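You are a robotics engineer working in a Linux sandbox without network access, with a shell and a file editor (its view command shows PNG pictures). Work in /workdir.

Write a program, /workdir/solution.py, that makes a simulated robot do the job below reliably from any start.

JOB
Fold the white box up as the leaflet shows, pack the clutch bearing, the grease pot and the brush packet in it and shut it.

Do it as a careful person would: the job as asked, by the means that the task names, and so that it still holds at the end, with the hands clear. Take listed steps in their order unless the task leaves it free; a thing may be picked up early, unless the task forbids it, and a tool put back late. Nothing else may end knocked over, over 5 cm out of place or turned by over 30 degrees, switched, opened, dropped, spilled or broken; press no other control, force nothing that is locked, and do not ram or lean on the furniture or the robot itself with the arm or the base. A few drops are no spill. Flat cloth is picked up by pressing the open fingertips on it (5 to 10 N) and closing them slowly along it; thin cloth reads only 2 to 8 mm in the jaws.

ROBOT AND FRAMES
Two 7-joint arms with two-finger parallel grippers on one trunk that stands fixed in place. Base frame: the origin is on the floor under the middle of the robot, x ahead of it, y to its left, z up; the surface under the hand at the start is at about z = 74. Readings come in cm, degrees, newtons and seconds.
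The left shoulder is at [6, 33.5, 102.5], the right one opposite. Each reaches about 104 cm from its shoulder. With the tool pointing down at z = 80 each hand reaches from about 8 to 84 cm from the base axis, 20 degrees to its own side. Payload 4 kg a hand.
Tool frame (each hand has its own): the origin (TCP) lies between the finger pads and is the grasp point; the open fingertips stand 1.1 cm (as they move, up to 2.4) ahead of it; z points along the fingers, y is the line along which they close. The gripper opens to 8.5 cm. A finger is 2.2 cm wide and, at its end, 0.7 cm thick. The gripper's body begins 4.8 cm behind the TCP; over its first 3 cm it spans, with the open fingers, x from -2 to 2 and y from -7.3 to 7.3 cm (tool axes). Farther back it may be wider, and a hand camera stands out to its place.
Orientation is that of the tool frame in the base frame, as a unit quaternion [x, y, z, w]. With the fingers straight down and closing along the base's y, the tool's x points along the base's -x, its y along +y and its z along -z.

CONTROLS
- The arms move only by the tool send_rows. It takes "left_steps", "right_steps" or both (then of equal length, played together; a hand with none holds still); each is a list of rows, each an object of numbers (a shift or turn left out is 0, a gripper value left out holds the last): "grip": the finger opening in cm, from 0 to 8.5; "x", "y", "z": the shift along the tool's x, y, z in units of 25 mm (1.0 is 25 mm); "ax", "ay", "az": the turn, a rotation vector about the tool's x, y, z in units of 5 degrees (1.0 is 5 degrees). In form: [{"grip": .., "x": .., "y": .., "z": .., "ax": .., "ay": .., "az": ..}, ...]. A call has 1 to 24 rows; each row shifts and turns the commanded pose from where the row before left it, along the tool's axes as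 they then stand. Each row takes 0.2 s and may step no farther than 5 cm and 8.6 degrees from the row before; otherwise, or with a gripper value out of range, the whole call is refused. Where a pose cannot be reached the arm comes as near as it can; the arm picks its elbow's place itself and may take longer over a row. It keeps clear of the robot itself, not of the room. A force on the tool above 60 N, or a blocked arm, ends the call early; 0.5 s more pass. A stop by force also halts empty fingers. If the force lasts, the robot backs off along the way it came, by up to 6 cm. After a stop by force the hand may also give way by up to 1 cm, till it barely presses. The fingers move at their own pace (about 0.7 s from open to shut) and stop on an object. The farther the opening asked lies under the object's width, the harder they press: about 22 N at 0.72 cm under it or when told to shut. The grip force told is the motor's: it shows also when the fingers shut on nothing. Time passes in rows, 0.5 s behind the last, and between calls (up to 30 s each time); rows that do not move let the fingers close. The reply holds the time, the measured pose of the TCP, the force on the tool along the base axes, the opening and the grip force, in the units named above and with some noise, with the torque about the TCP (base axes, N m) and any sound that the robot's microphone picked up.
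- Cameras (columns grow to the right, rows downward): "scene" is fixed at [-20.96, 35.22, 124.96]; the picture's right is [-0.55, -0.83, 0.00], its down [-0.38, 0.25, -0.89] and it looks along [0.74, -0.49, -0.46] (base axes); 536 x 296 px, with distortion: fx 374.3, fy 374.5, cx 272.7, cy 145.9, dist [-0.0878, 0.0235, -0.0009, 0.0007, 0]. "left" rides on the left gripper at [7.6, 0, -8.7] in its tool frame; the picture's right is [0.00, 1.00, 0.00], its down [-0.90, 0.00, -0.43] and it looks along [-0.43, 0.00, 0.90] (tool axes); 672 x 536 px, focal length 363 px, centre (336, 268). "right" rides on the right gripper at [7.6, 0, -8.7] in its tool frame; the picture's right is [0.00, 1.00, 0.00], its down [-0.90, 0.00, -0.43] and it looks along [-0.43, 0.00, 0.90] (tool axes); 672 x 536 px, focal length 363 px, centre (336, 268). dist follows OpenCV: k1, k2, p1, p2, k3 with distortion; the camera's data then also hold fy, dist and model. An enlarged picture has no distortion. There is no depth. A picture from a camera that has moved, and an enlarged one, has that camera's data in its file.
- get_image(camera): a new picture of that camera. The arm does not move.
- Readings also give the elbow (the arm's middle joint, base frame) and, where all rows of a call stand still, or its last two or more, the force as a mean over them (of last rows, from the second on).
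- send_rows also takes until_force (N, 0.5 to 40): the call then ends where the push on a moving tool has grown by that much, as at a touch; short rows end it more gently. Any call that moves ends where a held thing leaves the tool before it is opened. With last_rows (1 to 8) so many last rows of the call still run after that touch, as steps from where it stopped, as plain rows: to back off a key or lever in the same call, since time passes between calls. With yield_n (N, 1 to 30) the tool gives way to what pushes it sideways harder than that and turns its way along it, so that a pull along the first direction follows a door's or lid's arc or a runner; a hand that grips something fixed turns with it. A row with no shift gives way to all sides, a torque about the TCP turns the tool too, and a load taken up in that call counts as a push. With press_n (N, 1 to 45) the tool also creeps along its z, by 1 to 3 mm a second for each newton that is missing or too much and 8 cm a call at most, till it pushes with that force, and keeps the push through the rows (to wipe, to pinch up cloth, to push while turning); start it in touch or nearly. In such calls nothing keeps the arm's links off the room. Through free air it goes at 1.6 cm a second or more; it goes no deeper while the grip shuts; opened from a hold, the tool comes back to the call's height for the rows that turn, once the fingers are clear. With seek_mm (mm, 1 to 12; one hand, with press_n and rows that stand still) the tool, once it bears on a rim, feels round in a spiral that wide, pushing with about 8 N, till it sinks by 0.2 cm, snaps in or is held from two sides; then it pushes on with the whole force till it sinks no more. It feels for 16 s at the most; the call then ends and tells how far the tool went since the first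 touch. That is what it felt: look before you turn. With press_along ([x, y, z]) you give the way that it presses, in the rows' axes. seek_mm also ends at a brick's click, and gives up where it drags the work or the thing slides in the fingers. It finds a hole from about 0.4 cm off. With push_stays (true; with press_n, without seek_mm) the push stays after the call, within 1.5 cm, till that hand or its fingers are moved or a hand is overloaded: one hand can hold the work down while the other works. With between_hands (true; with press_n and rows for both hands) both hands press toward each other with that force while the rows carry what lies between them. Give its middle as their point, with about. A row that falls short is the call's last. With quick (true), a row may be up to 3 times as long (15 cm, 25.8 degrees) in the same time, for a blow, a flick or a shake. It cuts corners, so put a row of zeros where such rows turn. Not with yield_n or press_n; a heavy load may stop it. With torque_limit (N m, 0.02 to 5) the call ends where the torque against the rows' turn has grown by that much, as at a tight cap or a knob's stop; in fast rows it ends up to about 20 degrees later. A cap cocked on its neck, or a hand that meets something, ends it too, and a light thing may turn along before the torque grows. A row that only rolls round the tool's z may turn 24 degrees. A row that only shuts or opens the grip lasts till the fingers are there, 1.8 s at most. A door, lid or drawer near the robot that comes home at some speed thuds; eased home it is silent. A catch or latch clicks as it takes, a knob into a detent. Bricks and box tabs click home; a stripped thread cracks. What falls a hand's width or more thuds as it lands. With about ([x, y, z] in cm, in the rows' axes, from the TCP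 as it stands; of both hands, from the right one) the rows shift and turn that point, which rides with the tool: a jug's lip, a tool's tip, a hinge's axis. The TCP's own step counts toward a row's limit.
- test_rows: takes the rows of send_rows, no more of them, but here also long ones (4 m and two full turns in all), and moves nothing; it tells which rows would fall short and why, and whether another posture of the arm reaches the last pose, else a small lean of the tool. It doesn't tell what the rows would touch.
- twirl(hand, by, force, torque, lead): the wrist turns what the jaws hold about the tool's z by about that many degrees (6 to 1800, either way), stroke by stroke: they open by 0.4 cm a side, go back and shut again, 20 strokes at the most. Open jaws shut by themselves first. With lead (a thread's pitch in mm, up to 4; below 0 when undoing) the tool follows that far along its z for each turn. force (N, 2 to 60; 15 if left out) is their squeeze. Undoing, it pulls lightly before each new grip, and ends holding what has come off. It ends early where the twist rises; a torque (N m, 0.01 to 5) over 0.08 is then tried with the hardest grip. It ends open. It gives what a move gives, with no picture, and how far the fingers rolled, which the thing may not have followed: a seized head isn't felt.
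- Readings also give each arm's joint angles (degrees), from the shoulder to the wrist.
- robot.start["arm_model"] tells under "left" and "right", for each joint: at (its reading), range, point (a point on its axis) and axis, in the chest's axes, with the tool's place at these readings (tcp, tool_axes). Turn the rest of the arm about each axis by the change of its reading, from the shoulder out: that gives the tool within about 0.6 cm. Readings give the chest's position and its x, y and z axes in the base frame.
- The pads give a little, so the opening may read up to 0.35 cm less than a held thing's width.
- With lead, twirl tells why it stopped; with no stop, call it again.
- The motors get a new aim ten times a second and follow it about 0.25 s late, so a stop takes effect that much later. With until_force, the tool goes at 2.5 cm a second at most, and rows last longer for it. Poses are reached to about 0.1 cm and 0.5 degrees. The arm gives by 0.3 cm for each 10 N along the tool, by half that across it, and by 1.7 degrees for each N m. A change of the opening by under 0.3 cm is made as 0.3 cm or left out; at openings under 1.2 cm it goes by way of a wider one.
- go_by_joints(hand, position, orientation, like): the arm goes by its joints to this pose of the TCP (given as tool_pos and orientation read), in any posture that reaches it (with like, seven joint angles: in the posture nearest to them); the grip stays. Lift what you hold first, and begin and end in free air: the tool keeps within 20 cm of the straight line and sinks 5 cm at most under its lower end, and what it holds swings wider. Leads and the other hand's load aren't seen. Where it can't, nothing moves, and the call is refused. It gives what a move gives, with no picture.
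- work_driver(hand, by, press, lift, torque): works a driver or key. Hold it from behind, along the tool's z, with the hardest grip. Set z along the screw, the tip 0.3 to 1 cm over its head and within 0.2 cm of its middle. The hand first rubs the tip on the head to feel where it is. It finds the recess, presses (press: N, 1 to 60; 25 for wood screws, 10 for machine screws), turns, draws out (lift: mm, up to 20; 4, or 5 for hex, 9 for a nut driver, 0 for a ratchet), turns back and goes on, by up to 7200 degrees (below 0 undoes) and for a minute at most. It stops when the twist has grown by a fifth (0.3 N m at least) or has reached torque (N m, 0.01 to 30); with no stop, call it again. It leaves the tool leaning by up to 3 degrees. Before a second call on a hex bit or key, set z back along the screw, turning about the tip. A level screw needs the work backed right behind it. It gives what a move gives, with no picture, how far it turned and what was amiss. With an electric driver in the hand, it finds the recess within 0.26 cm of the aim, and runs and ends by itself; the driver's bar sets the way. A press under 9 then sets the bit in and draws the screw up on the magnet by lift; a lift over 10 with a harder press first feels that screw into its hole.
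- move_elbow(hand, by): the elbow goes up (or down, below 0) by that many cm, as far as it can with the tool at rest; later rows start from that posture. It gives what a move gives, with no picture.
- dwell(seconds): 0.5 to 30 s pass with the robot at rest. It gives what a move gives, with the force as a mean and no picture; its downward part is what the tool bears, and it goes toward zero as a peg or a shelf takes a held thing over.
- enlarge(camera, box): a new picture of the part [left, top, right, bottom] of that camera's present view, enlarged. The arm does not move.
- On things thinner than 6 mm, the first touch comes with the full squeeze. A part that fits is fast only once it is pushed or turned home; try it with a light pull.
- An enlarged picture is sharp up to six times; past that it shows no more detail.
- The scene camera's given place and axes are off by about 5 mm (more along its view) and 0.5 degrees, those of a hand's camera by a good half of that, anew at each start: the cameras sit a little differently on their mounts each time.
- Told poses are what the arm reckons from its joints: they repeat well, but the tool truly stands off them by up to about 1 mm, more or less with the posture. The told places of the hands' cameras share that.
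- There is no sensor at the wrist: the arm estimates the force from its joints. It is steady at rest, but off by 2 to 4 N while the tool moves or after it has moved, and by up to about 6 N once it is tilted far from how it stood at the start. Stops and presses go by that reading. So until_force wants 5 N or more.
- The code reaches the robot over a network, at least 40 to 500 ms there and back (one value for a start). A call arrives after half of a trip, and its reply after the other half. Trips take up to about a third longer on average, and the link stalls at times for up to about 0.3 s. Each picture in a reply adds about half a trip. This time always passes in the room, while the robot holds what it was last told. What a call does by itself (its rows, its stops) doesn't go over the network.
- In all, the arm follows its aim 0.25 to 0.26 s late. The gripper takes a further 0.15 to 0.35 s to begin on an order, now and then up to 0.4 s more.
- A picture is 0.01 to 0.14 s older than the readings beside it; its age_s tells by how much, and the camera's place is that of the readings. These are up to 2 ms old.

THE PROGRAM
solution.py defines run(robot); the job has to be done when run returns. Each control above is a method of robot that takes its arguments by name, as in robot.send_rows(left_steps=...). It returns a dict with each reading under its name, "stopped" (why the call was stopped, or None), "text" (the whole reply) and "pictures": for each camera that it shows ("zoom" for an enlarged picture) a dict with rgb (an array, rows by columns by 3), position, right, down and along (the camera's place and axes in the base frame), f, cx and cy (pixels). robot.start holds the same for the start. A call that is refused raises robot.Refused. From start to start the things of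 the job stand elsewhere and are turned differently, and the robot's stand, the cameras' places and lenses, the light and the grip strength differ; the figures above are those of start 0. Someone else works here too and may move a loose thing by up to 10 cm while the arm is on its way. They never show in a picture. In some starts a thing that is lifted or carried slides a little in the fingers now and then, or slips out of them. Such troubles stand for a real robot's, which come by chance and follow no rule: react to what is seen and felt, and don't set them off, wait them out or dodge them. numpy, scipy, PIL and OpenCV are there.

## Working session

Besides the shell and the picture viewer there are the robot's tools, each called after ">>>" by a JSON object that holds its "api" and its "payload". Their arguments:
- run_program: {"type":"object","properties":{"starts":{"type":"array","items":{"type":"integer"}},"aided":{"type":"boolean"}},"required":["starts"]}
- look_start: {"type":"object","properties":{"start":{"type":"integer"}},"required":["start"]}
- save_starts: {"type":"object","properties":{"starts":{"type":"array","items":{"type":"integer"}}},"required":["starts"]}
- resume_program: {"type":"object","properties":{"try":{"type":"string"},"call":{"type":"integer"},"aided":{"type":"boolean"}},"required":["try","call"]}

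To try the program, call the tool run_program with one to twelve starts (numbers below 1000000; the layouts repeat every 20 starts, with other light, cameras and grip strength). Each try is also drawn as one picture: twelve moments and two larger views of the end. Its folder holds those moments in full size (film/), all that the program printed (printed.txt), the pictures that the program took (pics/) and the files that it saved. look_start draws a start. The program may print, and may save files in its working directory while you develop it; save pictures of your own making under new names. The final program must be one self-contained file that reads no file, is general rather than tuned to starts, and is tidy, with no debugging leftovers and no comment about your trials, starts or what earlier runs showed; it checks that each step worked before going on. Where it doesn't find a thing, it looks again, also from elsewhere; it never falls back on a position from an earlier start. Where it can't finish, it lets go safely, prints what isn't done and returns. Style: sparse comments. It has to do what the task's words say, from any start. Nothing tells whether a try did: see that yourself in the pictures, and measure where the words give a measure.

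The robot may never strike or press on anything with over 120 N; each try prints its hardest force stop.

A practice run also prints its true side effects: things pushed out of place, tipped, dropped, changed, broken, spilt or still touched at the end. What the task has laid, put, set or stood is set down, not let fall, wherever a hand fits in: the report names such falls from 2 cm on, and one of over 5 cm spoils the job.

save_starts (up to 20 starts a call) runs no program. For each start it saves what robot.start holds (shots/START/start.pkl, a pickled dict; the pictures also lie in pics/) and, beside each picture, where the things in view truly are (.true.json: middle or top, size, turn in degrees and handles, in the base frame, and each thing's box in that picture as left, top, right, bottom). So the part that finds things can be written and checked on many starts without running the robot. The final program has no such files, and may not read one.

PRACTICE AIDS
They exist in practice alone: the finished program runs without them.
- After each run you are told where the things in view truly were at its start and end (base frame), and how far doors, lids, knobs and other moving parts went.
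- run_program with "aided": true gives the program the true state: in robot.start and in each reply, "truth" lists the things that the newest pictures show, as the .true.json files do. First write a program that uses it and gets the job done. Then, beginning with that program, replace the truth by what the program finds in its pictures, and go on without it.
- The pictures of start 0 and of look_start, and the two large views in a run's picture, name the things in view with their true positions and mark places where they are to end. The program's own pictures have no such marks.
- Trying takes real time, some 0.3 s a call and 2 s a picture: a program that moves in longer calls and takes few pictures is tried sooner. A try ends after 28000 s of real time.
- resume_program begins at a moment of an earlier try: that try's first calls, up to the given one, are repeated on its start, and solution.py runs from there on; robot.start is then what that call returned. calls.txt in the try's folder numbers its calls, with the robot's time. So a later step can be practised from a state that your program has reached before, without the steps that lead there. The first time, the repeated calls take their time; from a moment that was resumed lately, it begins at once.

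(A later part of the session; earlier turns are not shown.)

View /workdir/runs/040_start16/film.png

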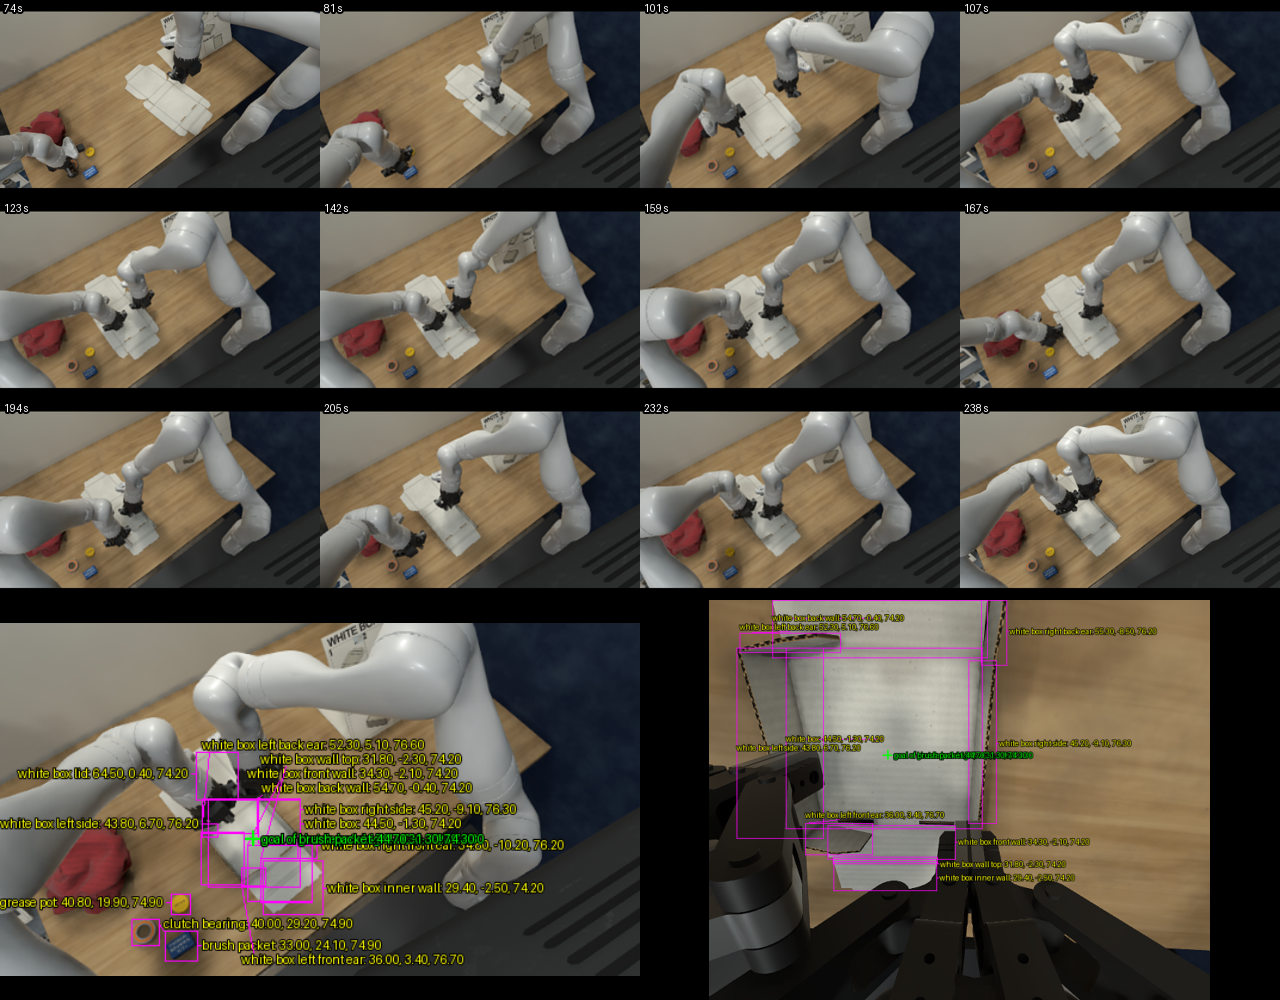

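```bash
cd /workdir && wc -l src/*.py && cat src/10_motion.py
```

```text
  184 src/10_motion.py
  205 src/20_vision.py
   54 src/30_ways.py
  539 src/40_job.py
   47 src/90_dev.py
 1029 total
"""Folds the flat white box, packs three things in it and shuts it. Lengths are in cm, angles in degrees."""
import re

import cv2
import numpy as np
from scipy.ndimage import distance_transform_edt, uniform_filter1d
from scipy.optimize import least_squares
from scipy.spatial.transform import Rotation as Rot

A = np.array
X, Y, Z = np.eye(3)
norm = np.linalg.norm
HANDS = ('left', 'right')
SHOULDERS = {'left': A([6, 33.5, 102.5]), 'right': A([6, -33.5, 102.5])}
POSTURE = [0, 20, 0, 80, 0, 80, 0]
TABLE, WRIST = 74., 30.95


class Trouble(Exception):
    """A step did not work out."""


def rot(axis, deg):
    return Rot.from_rotvec(A(axis, float) / norm(axis) * np.radians(deg)).as_matrix()


def cs(deg):
    return np.cos(np.radians(deg)), np.sin(np.radians(deg))


def azimuth(v):
    return np.degrees(np.arctan2(v[1], v[0]))


def tool(az=0, lean=0, toward=X):
    """Fingers down, camera toward azimuth az, the hand leaning toward a level direction."""
    return rot(np.cross(Z, toward), lean) @ rot(Z, az) * [1, -1, -1]


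def ahead(gap):
    """How far the fingertips stand ahead of the TCP."""
    return float(np.interp(gap, [0, 2, 4, 6, 8.5], [2.4, 2.33, 2.13, 1.8, 1.1]))


class Arms:
    """Moves fingertips in a work frame on the table. The frame may be mirrored, so that one way serves either hand:
    'own' is the hand on the frame's +y side."""

    def __init__(self, robot):
        self.robot, self.last, self.clicks = robot, dict(robot.start), 0
        self.cmd = {h: self.pose(h) for h in HANDS}
        self.gap = {h: min(8.5, self.last[h + '_finger_gap']) for h in HANDS}
        self.frame()

    def frame(self, x=0, y=0, yaw=0, side=1):
        self.yaw, self.side, self.flip = yaw, side, [1, side, 1]
        self.origin, self.axes = A([x, y, TABLE]), rot(Z, yaw) * self.flip
        self.own, self.other = HANDS[::side]

    def pose(self, h):
        return A(self.last[h + '_tool_pos'], float), Rot.from_quat(self.last[h + '_orientation']).as_matrix()

    def force(self, h):
        return self.axes.T @ A(self.last[h + '_ft_force'], float)

    def opening(self, h):
        return self.last[h + '_finger_gap']

    def local(self, h):
        """The measured fingertip and tool axes in the work frame."""
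        p, R = self.pose(h)
        return self.axes.T @ (p + R[:, 2] * ahead(self.gap[h]) - self.origin), self.axes.T @ R * self.flip

    def world(self, h, tip, R, gap):
        """The TCP's pose for this fingertip; the hand leans as far as it must to keep its wrist within reach."""
        tip, R = self.origin + self.axes @ A(tip, float), self.axes @ R * self.flip
        for _ in range(30):
            arm = tip - R[:, 2] * (ahead(gap) + WRIST) - SHOULDERS[h]
            if 26.5 < norm(arm) < 71:
                break
            R = rot(np.cross(R[:, 2], arm), np.sign(norm(arm) - 50)) @ R
        return tip - R[:, 2] * ahead(gap), R

    def send(self, steps, **options):
        self.last.update(self.robot.send_rows(**{h + '_steps': rows for h, rows in steps.items()}, **options))
        self.clicks += ''.join(re.findall(r'heard:.*', self.last['text'])).count('click')
        if self.last['stopped']:
            self.cmd = {h: self.pose(h) for h in HANDS}
        return self.last['stopped']

    @staticmethod
    def count(start, end, step):
        turn = np.degrees(Rot.from_matrix(start[1].T @ end[1]).magnitude())
        return int(max(1, np.ceil(norm(end[0] - start[0]) / step), np.ceil(turn / 8.4)))

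    @staticmethod
    def rows(start, end, gap, n):
        (p0, R0), (p1, R1) = start, end
        turn = Rot.from_matrix(R0.T @ R1).as_rotvec() / n
        shifts = [(R0 @ Rot.from_rotvec(turn * i).as_matrix()).T @ (p1 - p0) / n for i in range(n)]
        return [dict(zip(('x', 'y', 'z', 'ax', 'ay', 'az', 'grip'), map(float, [*d / 2.5, *np.degrees(turn) / 5, gap]))) for d in shifts]

    def goals(self, h, way):
        """A way is a list of (tip, axes[, step[, gap]]); step and gap also hold for the points that follow."""
        out, step, gap = [], 4.8, self.gap[h]
        for tip, R, *more in way:
            step, gap = (*more, *(step, gap)[len(more):])
            out.append((self.world(h, tip, R, gap), step, gap))
        return out

    def move(self, ways, loaded=False, carrying=False, **options):
        """The hands pass their points in step. Tells whether the touch asked for ended the move."""
        goals = {h: self.goals(h, way) for h, way in ways.items()}
        total, first = max(map(len, goals.values())), 0
        goals = {h: g + g[-1:] * (total - len(g)) for h, g in goals.items()}
        for _ in range(8):
            at, steps, owner = dict(self.cmd), {h: [] for h in goals}, []
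            for k in range(first, total):
                n = max(self.count(at[h], *g[k][:2]) for h, g in goals.items())
                owner += [k] * n
                for h, g in goals.items():
                    steps[h] += self.rows(at[h], g[k][0], g[k][2], n)
                    at[h], self.gap[h] = g[k][0], g[k][2]
            for i in range(0, len(owner), 24):
                why = self.send({h: rows[i:i + 24] for h, rows in steps.items()}, **options)
                if why:
                    break
            if not why:
                break
            if 'as was asked' in why:
                return True
            dbg('  ! stopped', why[:110])  #D
            if carrying or 'left the tool' not in why:
                raise Trouble(why.split(';')[0])
            # Card that slides over the pads is no lost load: go on from there.
            row = re.search(r'row (\d+)', why)
            first = owner[min(i + (int(row[1]) - 1 if row else 0), len(owner) - 1)]
        else:
            raise Trouble('the move keeps being stopped')
        misses = {h: norm(self.pose(h)[0] - at[h][0]) * (not loaded) for h in ways}
        for h, miss in misses.items():
            if miss > .3: dbg('  ! off', h, round(miss, 2), self.last[h + '_joint angles'], [l for l in self.last['text'].split('\n') if not re.match('left|right|chest|time', l)])  #D
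            self.cmd[h] = self.pose(h) if miss > .3 else at[h]
        if max(misses.values()) > 2:
            raise Trouble('a hand did not get there')
        return False

    def go(self, h, *way, **options):
        return self.move({h: way}, **options)

    def swing(self, h, tip, az=0, gap=0):
        """A way to an upright pose; the wrist turns round the side that its last joint allows."""
        start, R = self.local(h)
        wound = self.last[h + '_joint angles'][6] * (-1 if h == self.own else 1)
        now = (azimuth(R[:, 0]) - wound + 180) % 360 - 180 + wound
        n = int(abs(az - now) // 100) + 1
        return [(start + (A(tip) - start) * k / n, tool(now + (az - now) * k / n), 4.8, gap) for k in range(1, n + 1)]

    def settle(self, h, tip):
        """Takes a raised arm to this place with its elbow up and its joints far from their stops."""
        p, R = self.world(h, tip, tool(), self.gap[h])
        try:
            self.last.update(self.robot.go_by_joints(hand=h, position=p.tolist(), orientation=Rot.from_matrix(R).as_quat().tolist(), like=POSTURE))
            self.cmd[h] = self.pose(h)
            dbg('settled', h, self.last['time'], self.last[h + '_joint angles'], self.last['stopped'])  #D
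        except self.robot.Refused as e:
            dbg('refused', h, e)  #D
            self.go(h, *self.swing(h, tip))

    def shift(self, h, by, n):
        return [dict(zip('xyz', map(float, self.pose(h)[1].T @ self.axes @ by / 2.5 / n)))] * n

    def press(self, h, newtons, rows):
        down = [float(x) for x in -self.pose(h)[1][2]]
        if self.send({h: rows}, press_n=newtons, press_along=down, push_stays=True):
            raise Trouble(self.last['stopped'].split(';')[0])

    def rise(self, h, by):
        """Lifts a hand straight up; in free air its measured pose is its commanded one."""
        self.send({h: self.shift(h, by * Z, 4) + [{}]})
        self.cmd[h] = self.pose(h)

    def wait(self, seconds):
        self.last.update(self.robot.dwell(seconds=seconds))
```

```bash
cd /workdir && cat src/20_vision.py
```

```text
CARD, SIDE_V, END_U, WALL, TALL = .25, 7.7, 8.15, 4.17, 1.8
ITEMS = {'clutch bearing': (5.2, 5.2), 'grease pot': (4., 4.), 'brush packet': (5.5, 3.4)}


def both_halves(half):
    return half + [(u, -v) for u, v in half[::-1]]


# The blank as the leaflet draws it, in cm from the middle of its floor: u toward the lid, v to the left.
# Each panel: the panel it hangs on, a point of its crease, the way it lies from there, its outline.
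PANELS = {
    'floor': (None, None, None, both_halves([(-END_U, SIDE_V), (END_U, SIDE_V)])),
    'front': ('floor', (-END_U, 0), -X, both_halves([(-12.4, 7.8), (-END_U, 7.8)])),
    'rim': ('front', (-12.4, 0), -X, both_halves([(-13.05, 7.45), (-12.4, 7.45)])),
    'inner': ('rim', (-13.05, 0), -X, both_halves([(-17.08, 2.5), (-17.38, 2.6), (-17.38, 5.75), (-17.08, 5.85), (-17.08, 7.1), (-13.05, 7.45)])),
    'back': ('floor', (END_U, 0), X, both_halves([(END_U, 7.7), (12.35, 7.7)])),
    'lid': ('back', (12.35, 0), X, both_halves([(12.35, 7.3), (27.7, 7.3)])),
    'flap': ('lid', (27.6, 0), X, both_halves([(27.6, 6.75), (31.12, 5.6)])),
}
for _s, _n in ((1, 'left'), (-1, 'right')):
    for _name, _parent, _at, _out, _outline in (
            ('side', 'floor', (0, SIDE_V), Y, [(-7.85, SIDE_V), (-7.85, 11.87), (7.85, 11.87), (7.85, SIDE_V)]),
            ('front ear', _n + ' side', (-7.85, 9), -X, [(-7.85, 7.97), (-13.3, 7.97), (-13.3, 10.7), (-11.25, 11.7), (-7.85, 11.7)]),
            ('back ear', _n + ' side', (7.85, 9), X, [(7.85, 7.97), (12.8, 7.97), (12.8, 10.7), (10.7, 11.7), (7.85, 11.7)]),
            ('wing', 'lid', (20, 7.2), Y, [(13, 7.2), (13.3, 8.1), (14, 9), (15.3, 9.95), (16.8, 10.65), (25.8, 10.65), (27.03, 7.2)])):
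        PANELS[f'{_n} {_name}'] = (_parent, (_at[0], _s * _at[1]), _out * [1, _s, 1], [(u, _s * v) for u, v in _outline])


def placed(state):
    """Each panel's rotation and offset from the flat blank to the room; state holds x, y, yaw and the creases' angles."""
    out = {}
    for name, (parent, at, way, _) in PANELS.items():
        if parent is None:
            out[name] = rot(Z, state['yaw']), A([state['x'], state['y'], TABLE + CARD / 2])
        else:
            (R, t), fold, at = out[parent], rot(np.cross(way, Z), state.get(name, 0)), A([*at, 0])
            out[name] = R @ fold, t + R @ (at - fold @ at)
    return out


class View:
    """A hand camera's picture, sorted into wood, card and the things' colours."""

    def __init__(self, pic, mount):
        self.at, self.axes = A(pic['position'], float), A([pic[k] for k in ('right', 'down', 'along')], float)
        self.f, self.middle, self.mount = pic['f'], A([pic['cx'], pic['cy']]) - .5, mount
        rgb = np.asarray(pic['rgb'], np.float32)
        self.blue = cv2.GaussianBlur(rgb[..., 2], (0, 0), .6)
        r, g, b = np.moveaxis(cv2.GaussianBlur(rgb, (0, 0), 1), 2, 0)
        light, warm, green = (r + g + b) / 3, (r - b) / (r + b + 10), (2 * g - r - b) / (r + g + b + 10)
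        typical = lambda layer, where, default: float(np.median(layer[where])) if where.sum() > 500 else default
        rough = (warm > .13) & (warm < .42) & (abs(green - .02) < .06) & (light > 50)
        light /= typical(light, rough, 130)
        green -= typical(green, rough, .02)
        brown = typical(warm, rough, .24)
        white = typical(warm, (light > 1.05) & (abs(warm - brown + .24) < .13), brown - .23)
        tint = (warm - white) / (brown - white)
        self.seen = light > .45
        self.wood = (light > .3) & (tint > .62) & (tint < 1.7) & (abs(green) < .05)
        self.card = self.seen & (tint > -.4) & (tint < .55) & (abs(green) < .07)
        self.colours = {'clutch bearing': self.seen & (tint > 1.25) & (green < -.055) & (green > -.2),
                        'grease pot': self.seen & (tint > 1.25) & (green > .07),
                        'brush packet': (light > .2) & (tint < -.65)}

    def pixels(self, points, mount=None):
        mount = self.mount if mount is None else mount
        p = ((points - self.at) @ self.axes.T - mount[:3]) @ Rot.from_rotvec(np.radians(mount[3:])).as_matrix()
        return self.middle + self.f * p[..., :2] / np.maximum(p[..., 2:], 1e-2)

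    @staticmethod
    def sample(layer, px):
        px = np.clip(px, -9, 2000).astype(np.float32)
        return cv2.remap(layer.astype(np.float32), px[..., 0], px[..., 1], cv2.INTER_LINEAR)

    def faces(self, state):
        """For each panel, the outline of the face turned to the camera: on the flat blank, and in the room."""
        out = {}
        for name, (R, t) in placed(state).items():
            flat = A([(u, v, np.sign((self.at - t) @ R[:, 2]) * CARD / 2) for u, v in PANELS[name][3]])
            out[name] = flat, flat @ R.T + t
        return out

    def shape(self, state):
        return fill(self.card.shape, [self.pixels(room) for _, room in self.faces(state).values()])

    def match(self, state):
        inside = self.shape(state)
        return int(self.card[inside].sum()) - int(self.wood[inside].sum())

    def edges(self, state, span):
        """Where card gives way to wood near the box's outline: (panel, points on the blank, pixels, normals, points tried)."""
        shape, found = self.shape(state), []
        steps = np.arange(-span - 5, span + 5.1, .5)
        for name, (flat, room) in self.faces(state).items():
            ends = np.roll(flat, -1, 0)
            part = [(i, k) for i, d in enumerate(norm(ends - flat, axis=1)) for k in np.arange(.3, d - .25, .5) / d]
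            i, k = A([i for i, _ in part]), A([[k] for _, k in part])
            corners = self.pixels(room)
            along = (np.roll(corners, -1, 0) - corners)[i]
            normal = along[:, ::-1] * [1, -1] / (norm(along, axis=1, keepdims=True) + 1e-9)
            px = self.pixels(room[i] + k * (np.roll(room, -1, 0) - room)[i])
            one, other = (self.sample(shape, px[:, None] + s * normal[:, None] * A([[2.5], [4], [6]])).mean(1) for s in (1, -1))
            normal *= np.sign(other - one)[:, None]
            line = px[:, None] + normal[:, None] * steps[:, None]
            card, wood = (uniform_filter1d(self.sample(layer, line), 5, axis=1) for layer in (self.card, self.wood))
            drop = -np.gradient(self.sample(self.blue, line), axis=1)[:, 10:-10]
            score = drop * (card[:, 2:-18] > .7) * (wood[:, 18:-2] > .7) * np.exp(-.5 * (steps[10:-10] / span) ** 2)
            weight = np.maximum(drop - .3 * drop.max(1, keepdims=True), 0) * (abs(np.arange(drop.shape[1]) - score.argmax(1)[:, None]) <= 4)
            outer = (abs(one - other) > .9) & (card[:, 10:-10] + wood[:, 10:-10] > .9).any(1)
            good = outer & (score.max(1) > 2) & (weight.sum(1) > 0)
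            shift = (weight @ steps[10:-10])[good] / weight.sum(1)[good]
            found.append((name, (flat[i] + k * (ends - flat)[i])[good], px[good] + normal[good] * shift[:, None], normal[good], outer.sum()))
        return found


def fill(size, polygons):
    mask = np.zeros(size, np.uint8)
    for p in polygons:
        cv2.fillPoly(mask, [np.round(np.clip(p, -3000, 3000) * 8).astype(np.int32)], 1, shift=3)
    return mask > 0


def fit(views, state, free=(), calibrate=False):
    """Fits the box's place, the free creases and, if asked, the cameras' mounts to the outline.
    Gives the new state and the share of the visible outline that agrees with it."""
    names = ['x', 'y', 'yaw', *free]
    mounts = list({id(v.mount): v.mount for v in views}.values()) if calibrate else []
    state, n, share = dict(state), len(names), 0
    for span in (14, 7, 4, 3):
        edges = [(v, *e) for v in views for e in v.edges(state, span)]
        start = np.concatenate([[state.get(k, 0) for k in names], [0.], *mounts])

        def misses(p):
            at = placed({**state, **dict(zip(names, p))})
            tried = dict(zip(map(id, mounts), p[n + 1:].reshape(-1, 6)))
            return np.concatenate([((v.pixels(flat @ at[name][0].T + at[name][1], tried.get(id(v.mount))) - px) * normal).sum(1) + p[n]
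                                   for v, name, flat, px, normal, _ in edges])

        def cost(p):
            stay = (p - start)[:n] / [2, 2, 5, *[25] * len(free)]
            return np.concatenate([misses(p), stay, [p[n]], p[n + 1:] / .5])

        p = least_squares(cost, start, loss='soft_l1' if span > 4 else 'cauchy', f_scale=span / 6).x
        state.update(zip(names, map(float, p)))
        for mount, value in zip(mounts, p[n + 1:].reshape(-1, 6)):
            mount[:] = value
        share = (abs(misses(p)) < 1.5).sum() / max(60, sum(e[-1] for e in edges))
    return state, share


def grid(middle, half, cell, z):
    """Level points round a middle, rows along x and columns along y."""
    x, y = (m + np.arange(-round(half / cell), round(half / cell) + 1) * cell for m in middle)
    return np.stack([*np.meshgrid(x, y, indexing='ij'), np.full((len(x), len(y)), z)], -1)


def search(views, state, far, turn):
    """The place and turn, within these bounds of the given ones, at which the box's shape fits best."""
    cell, middle = .4, (state['x'], state['y'])
    points = grid(middle, far + 38, cell, TABLE + CARD)
    seen = sum(v.sample(v.card * 1. - v.wood, v.pixels(points)) for v in views).clip(-1, 1)
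    eye, n, best = views[0].at, round(38 / cell), (-np.inf, state)
    for yaw in state['yaw'] + np.arange(-turn, turn + 1, 2.):
        rooms = [room for _, room in views[0].faces({**state, 'yaw': yaw}).values()]
        shadows = [eye + (p - eye) * (TABLE + CARD - eye[2]) / (p[:, 2:] - eye[2]) for p in rooms]
        shape = fill((2 * n + 1,) * 2, [((p[:, :2] - middle) / cell + n)[:, ::-1] for p in shadows]).astype(np.float32)
        _, score, _, (j, i) = cv2.minMaxLoc(cv2.matchTemplate(seen, 2 * shape - cv2.dilate(shape, np.ones((11, 11))), cv2.TM_CCORR))
        if score > best[0]:
            best = score, {**state, 'x': points[i + n, j + n, 0], 'y': points[i + n, j + n, 1], 'yaw': yaw}
    return best[1]


def find_item(view, name, near, far, base=TABLE):
    """A thing's middle and the turn of its long side, or None."""
    ring, cell = name == 'clutch bearing', .12
    points = grid(near, far + 4, cell, base + (TALL if ring else TALL / 2))
    px = view.pixels(points)
    mask = cv2.morphologyEx((view.sample(view.colours[name], px) > .5).astype(np.uint8), cv2.MORPH_CLOSE, np.ones((5, 5)))
    shown = view.sample(np.ones(view.seen.shape), px)
    best = 1.6, None
    for outline in cv2.findContours(mask, cv2.RETR_EXTERNAL, cv2.CHAIN_APPROX_NONE)[0]:
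        hull = cv2.convexHull(outline)
        corners = cv2.boxPoints(cv2.minAreaRect(hull))[:, ::-1] * cell
        long, short = sorted(np.diff(corners[:3], axis=0), key=norm, reverse=True)
        middle = points[0, 0, :2] + corners.mean(0)
        sheer = 0 if ring else TALL * norm(middle - view.at[:2]) / (view.at[2] - base)
        over = norm([long, short], axis=1) - A(ITEMS[name]) + .75 * ring
        wrong = np.sum(np.maximum(-over, 0) + np.maximum(over - sheer, 0))
        whole = shown[cv2.dilate(fill(mask.shape, [hull[:, 0]]).astype(np.uint8), np.ones((5, 5))) > 0].min() > .5 if wrong < best[0] else False
        if whole:
            best = wrong, (middle, azimuth(long))
    return best[1]


def clear_table(views, box, items):
    """Points on the table, one a cm, and which of them are bare or hold only the job's own things."""
    points = grid((box['x'] + 5, box['y'] + 20), 65, 1, TABLE)
    own = fill(points.shape[:2], [(room - points[0, 0])[:, 1::-1] for _, room in views[0].faces(box).values()])
    free = cv2.dilate(own.astype(np.uint8), np.ones((5, 5))) > 0
    for view in views:
        free |= view.sample(view.wood, view.pixels(points)) > .5
    for at, _ in items.values():
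        free |= norm(points[..., :2] - at, axis=2) < 5
    return points[..., :2], cv2.morphologyEx(free.astype(np.uint8), cv2.MORPH_CLOSE, np.ones((3, 3))) > 0
```

```bash
cd /workdir && cat src/30_ways.py && cat src/90_dev.py && cat dev/build.sh && cat dev/log.sh
```

```text
# Fingertip poses in the box's frame: x toward the lid, y toward the own hand, z up from the table.

def finger(R, d):
    """How far the shut fingers' ends stand out from their middle along d."""
    x, y, z = R.T @ d
    return max(1.1 * abs(x) + .75 * abs(y), .7 * abs(x) + 1.3 * abs(y) - .9 * z)


def ray(deg, out=X):
    """The direction of a panel that lay along 'out' and has been raised by this angle."""
    return out * cs(deg)[0] + Z * cs(deg)[1]


def behind(crease, out, r, deg, R):
    """The shut fingertip against the outer face of a panel, r from its crease."""
    n = ray(deg - 90, out)
    return crease + CARD / 2 * Z + r * ray(deg, out) + n * (CARD / 2 + finger(R, -n)), R, 1


def rolling(wall, roll, r, lean, gap=None):
    """The far fingertip on the inner wall, r from its crease; with no gap given, the near one behind the front wall."""
    R, foot = tool(90, lean, -X), A([-END_U, 0, CARD / 2])
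    far, n, back = R[:, 1], ray(wall + roll - 90, -X), ray(wall - 90, -X)
    stand = max(-n @ (far * y - R[:, 2] * z) for y, z in ((0, 0), (.75, 0), (1.2, .65)))
    p = foot + 4.25 * ray(wall, -X) + .65 * ray(wall + min(90, roll * .85), -X) + r * ray(wall + roll, -X) + (stand + CARD / 2) * n
    if gap is None:
        gap = (CARD / 2 - (p - foot) @ back) / -(far @ back)
    return p - far * gap / 2, R, 1, gap


def on_lid(lid, r, v=0):
    """A point on the outside of the lid, r from its crease, and the normal there; the back wall stands."""
    return A([END_U, v, CARD / 2 + 4.2]) + r * ray(90 + lid) + ray(lid) * CARD / 2, ray(lid)


def pushing(lid, r, v, R):
    p, n = on_lid(lid, r, v)
    return p + n * finger(R, -n), R, 1.5


def straddling(lid, out, depth, inner=2.3):
    """One fingertip on the lid, the other beside its wing: 'out' from the middle and 'depth' under the lid."""
    p, n = on_lid(lid, 11, inner)
    gap = float(np.hypot(out - inner, depth))
    R = rot(Y, min(45, 90 - lid)) @ tool(0, np.degrees(np.arctan2(depth, out - inner)), Y)
    return p + n * 1.1 * abs(R[:, 0] @ n) - R[:, 1] * gap / 2, R, 1, gap


def guiding(lid, out):
    """The other hand's shut fingers beside the other wing."""
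    p, n = on_lid(lid, 10.5, -out - 1.1)
    return p - 4 * n, rot(Y, min(40, 90 - lid)) @ tool(-90, 16, -Y), 1, 0


import builtins, pickle
_log = open('log.txt', 'w', buffering=1)
np.set_printoptions(precision=2, suppress=True, linewidth=200)
RETRIES, STOP, RESUME = 9, 99, None
def dbg(*a): builtins.print(*a, file=_log)
def truth(a): return {t['name'].replace('white box ', ''): t for t in a.last.get('truth', [])}
TN = {'front': 'front wall', 'rim': 'wall top', 'inner': 'inner wall', 'back': 'back wall', 'flap': 'lid flap', 'left wing': 'left lid wing', 'right wing': 'right lid wing'}
ab = lambda n: ''.join(w[0] for w in n.split()).upper() if ' ' in n else n
def say(a, tag, h='', only=None):
    f = lambda v, k: '[' + ' '.join('%.*f' % (k, x) for x in v) + ']'
    T = truth(a); b = T.get('white box')
    s = ' '.join('%s=%.0f' % (ab(n), t['now']) for n, t in sorted(T.items()) if 'now' in t and abs(t['now']) > 1.5 and (only is None or ab(n) in only.split()))
    if b: s += ' box%s%.0f%s' % (f((a.axes.T @ (A(b['centre']) - a.origin))[:2], 1), b['yaw'] + 90 - a.yaw, ' t%d' % b['tilt'] if b['tilt'] else '')
    dbg('%.0f' % a.last['time'], tag, ' '.join('%s%s F%s' % (k[0].upper(), f(a.local(k)[0], 1), f(a.force(k), 0)) for k in (HANDS if h == 'both' else (h,) if h else ())), s, *re.findall(r'heard:.*', a.last['text']))
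def seen(a, box, share, creases, far, mount):
    T = truth(a); b = T.get('white box')
    err = A([box['x'], box['y'], box['yaw']]) - (A([*b['centre'][:2], b['yaw'] + 90]) if b else 0)
    dbg('%.0f' % a.last['time'], '  see#%d' % a.robot.n, 'far' if far else '', err, 'sh %.2f' % share, ' '.join('%s %.0f/%.0f' % (ab(TN.get(n, n)), box[n], T.get(TN.get(n, n), {}).get('now', -99)) for n in creases), ' '.join(map(str, a.mounts.values())) if mount else '')
    pickle.dump(dict(before=a.box, box=box, creases=creases, mounts=a.mounts, truth=T), open('see%03d.pkl' % a.robot.n, 'wb'))
def seen_items(a, found):
    T = truth(a)
    dbg('     items#%d' % a.robot.n, ' '.join('%s%s' % (n.split()[1], p - A(T[n]['centre'][:2]) if n in T else p) for n, (p, t) in found.items()))
def dump_map(a):
    im = np.dstack([a.free * 160] * 3).astype(np.uint8)
    i, j = np.round(a.site - a.places[0, 0]).astype(int)
    cv2.rectangle(im, (j - 27, i - 5), (j + 21, i + 32), (0, 0, 255))
    cv2.imwrite('map.png', im[::-1, ::-1])
class Counted:
    def __init__(self, robot, n=0): self.r, self.n, self.start, self.Refused = robot, n, robot.start, robot.Refused
    def __getattr__(self, k):
        def call(**kw):
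            out = getattr(self.r, k)(**kw); self.n += 1
            return out
        return call
def resumed(job):
    job.robot = Counted(job.robot)
    if not RESUME: return job, 0
    d = pickle.load(open(RESUME, 'rb'))
    job.__dict__.update(d['job']); job.robot.n = d['n']
    return job, d['number']
def begin(job, number, text, skip):
    if number < skip: return True
    if number >= STOP: raise SystemExit
    dbg('== %d %s, call %d, t %.0f' % (number, text, job.robot.n, job.last['time']))
    pickle.dump(dict(job={k: v for k, v in job.__dict__.items() if k not in ('robot', 'last')}, n=job.robot.n, number=number), open('step%02d.pkl' % number, 'wb'))
#!/bin/bash
# usage: build.sh [python statements] | build.sh final
cd /workdir
if [ "$1" = final ]; then cat src/[1-4]0_*.py | grep -v '#D$' > solution.py
else cat src/[1-4]0_*.py src/90_dev.py > solution.py; echo "$1" >> solution.py; fi
python3 -m py_compile solution.py && wc -l solution.py
#!/bin/bash
n=$(ls /workdir/runs | sort -n | tail -1 | cut -d_ -f1)
for d in /workdir/runs/${1:-$n}_*; do echo "#### $d"; cat $d/log.txt; done
```

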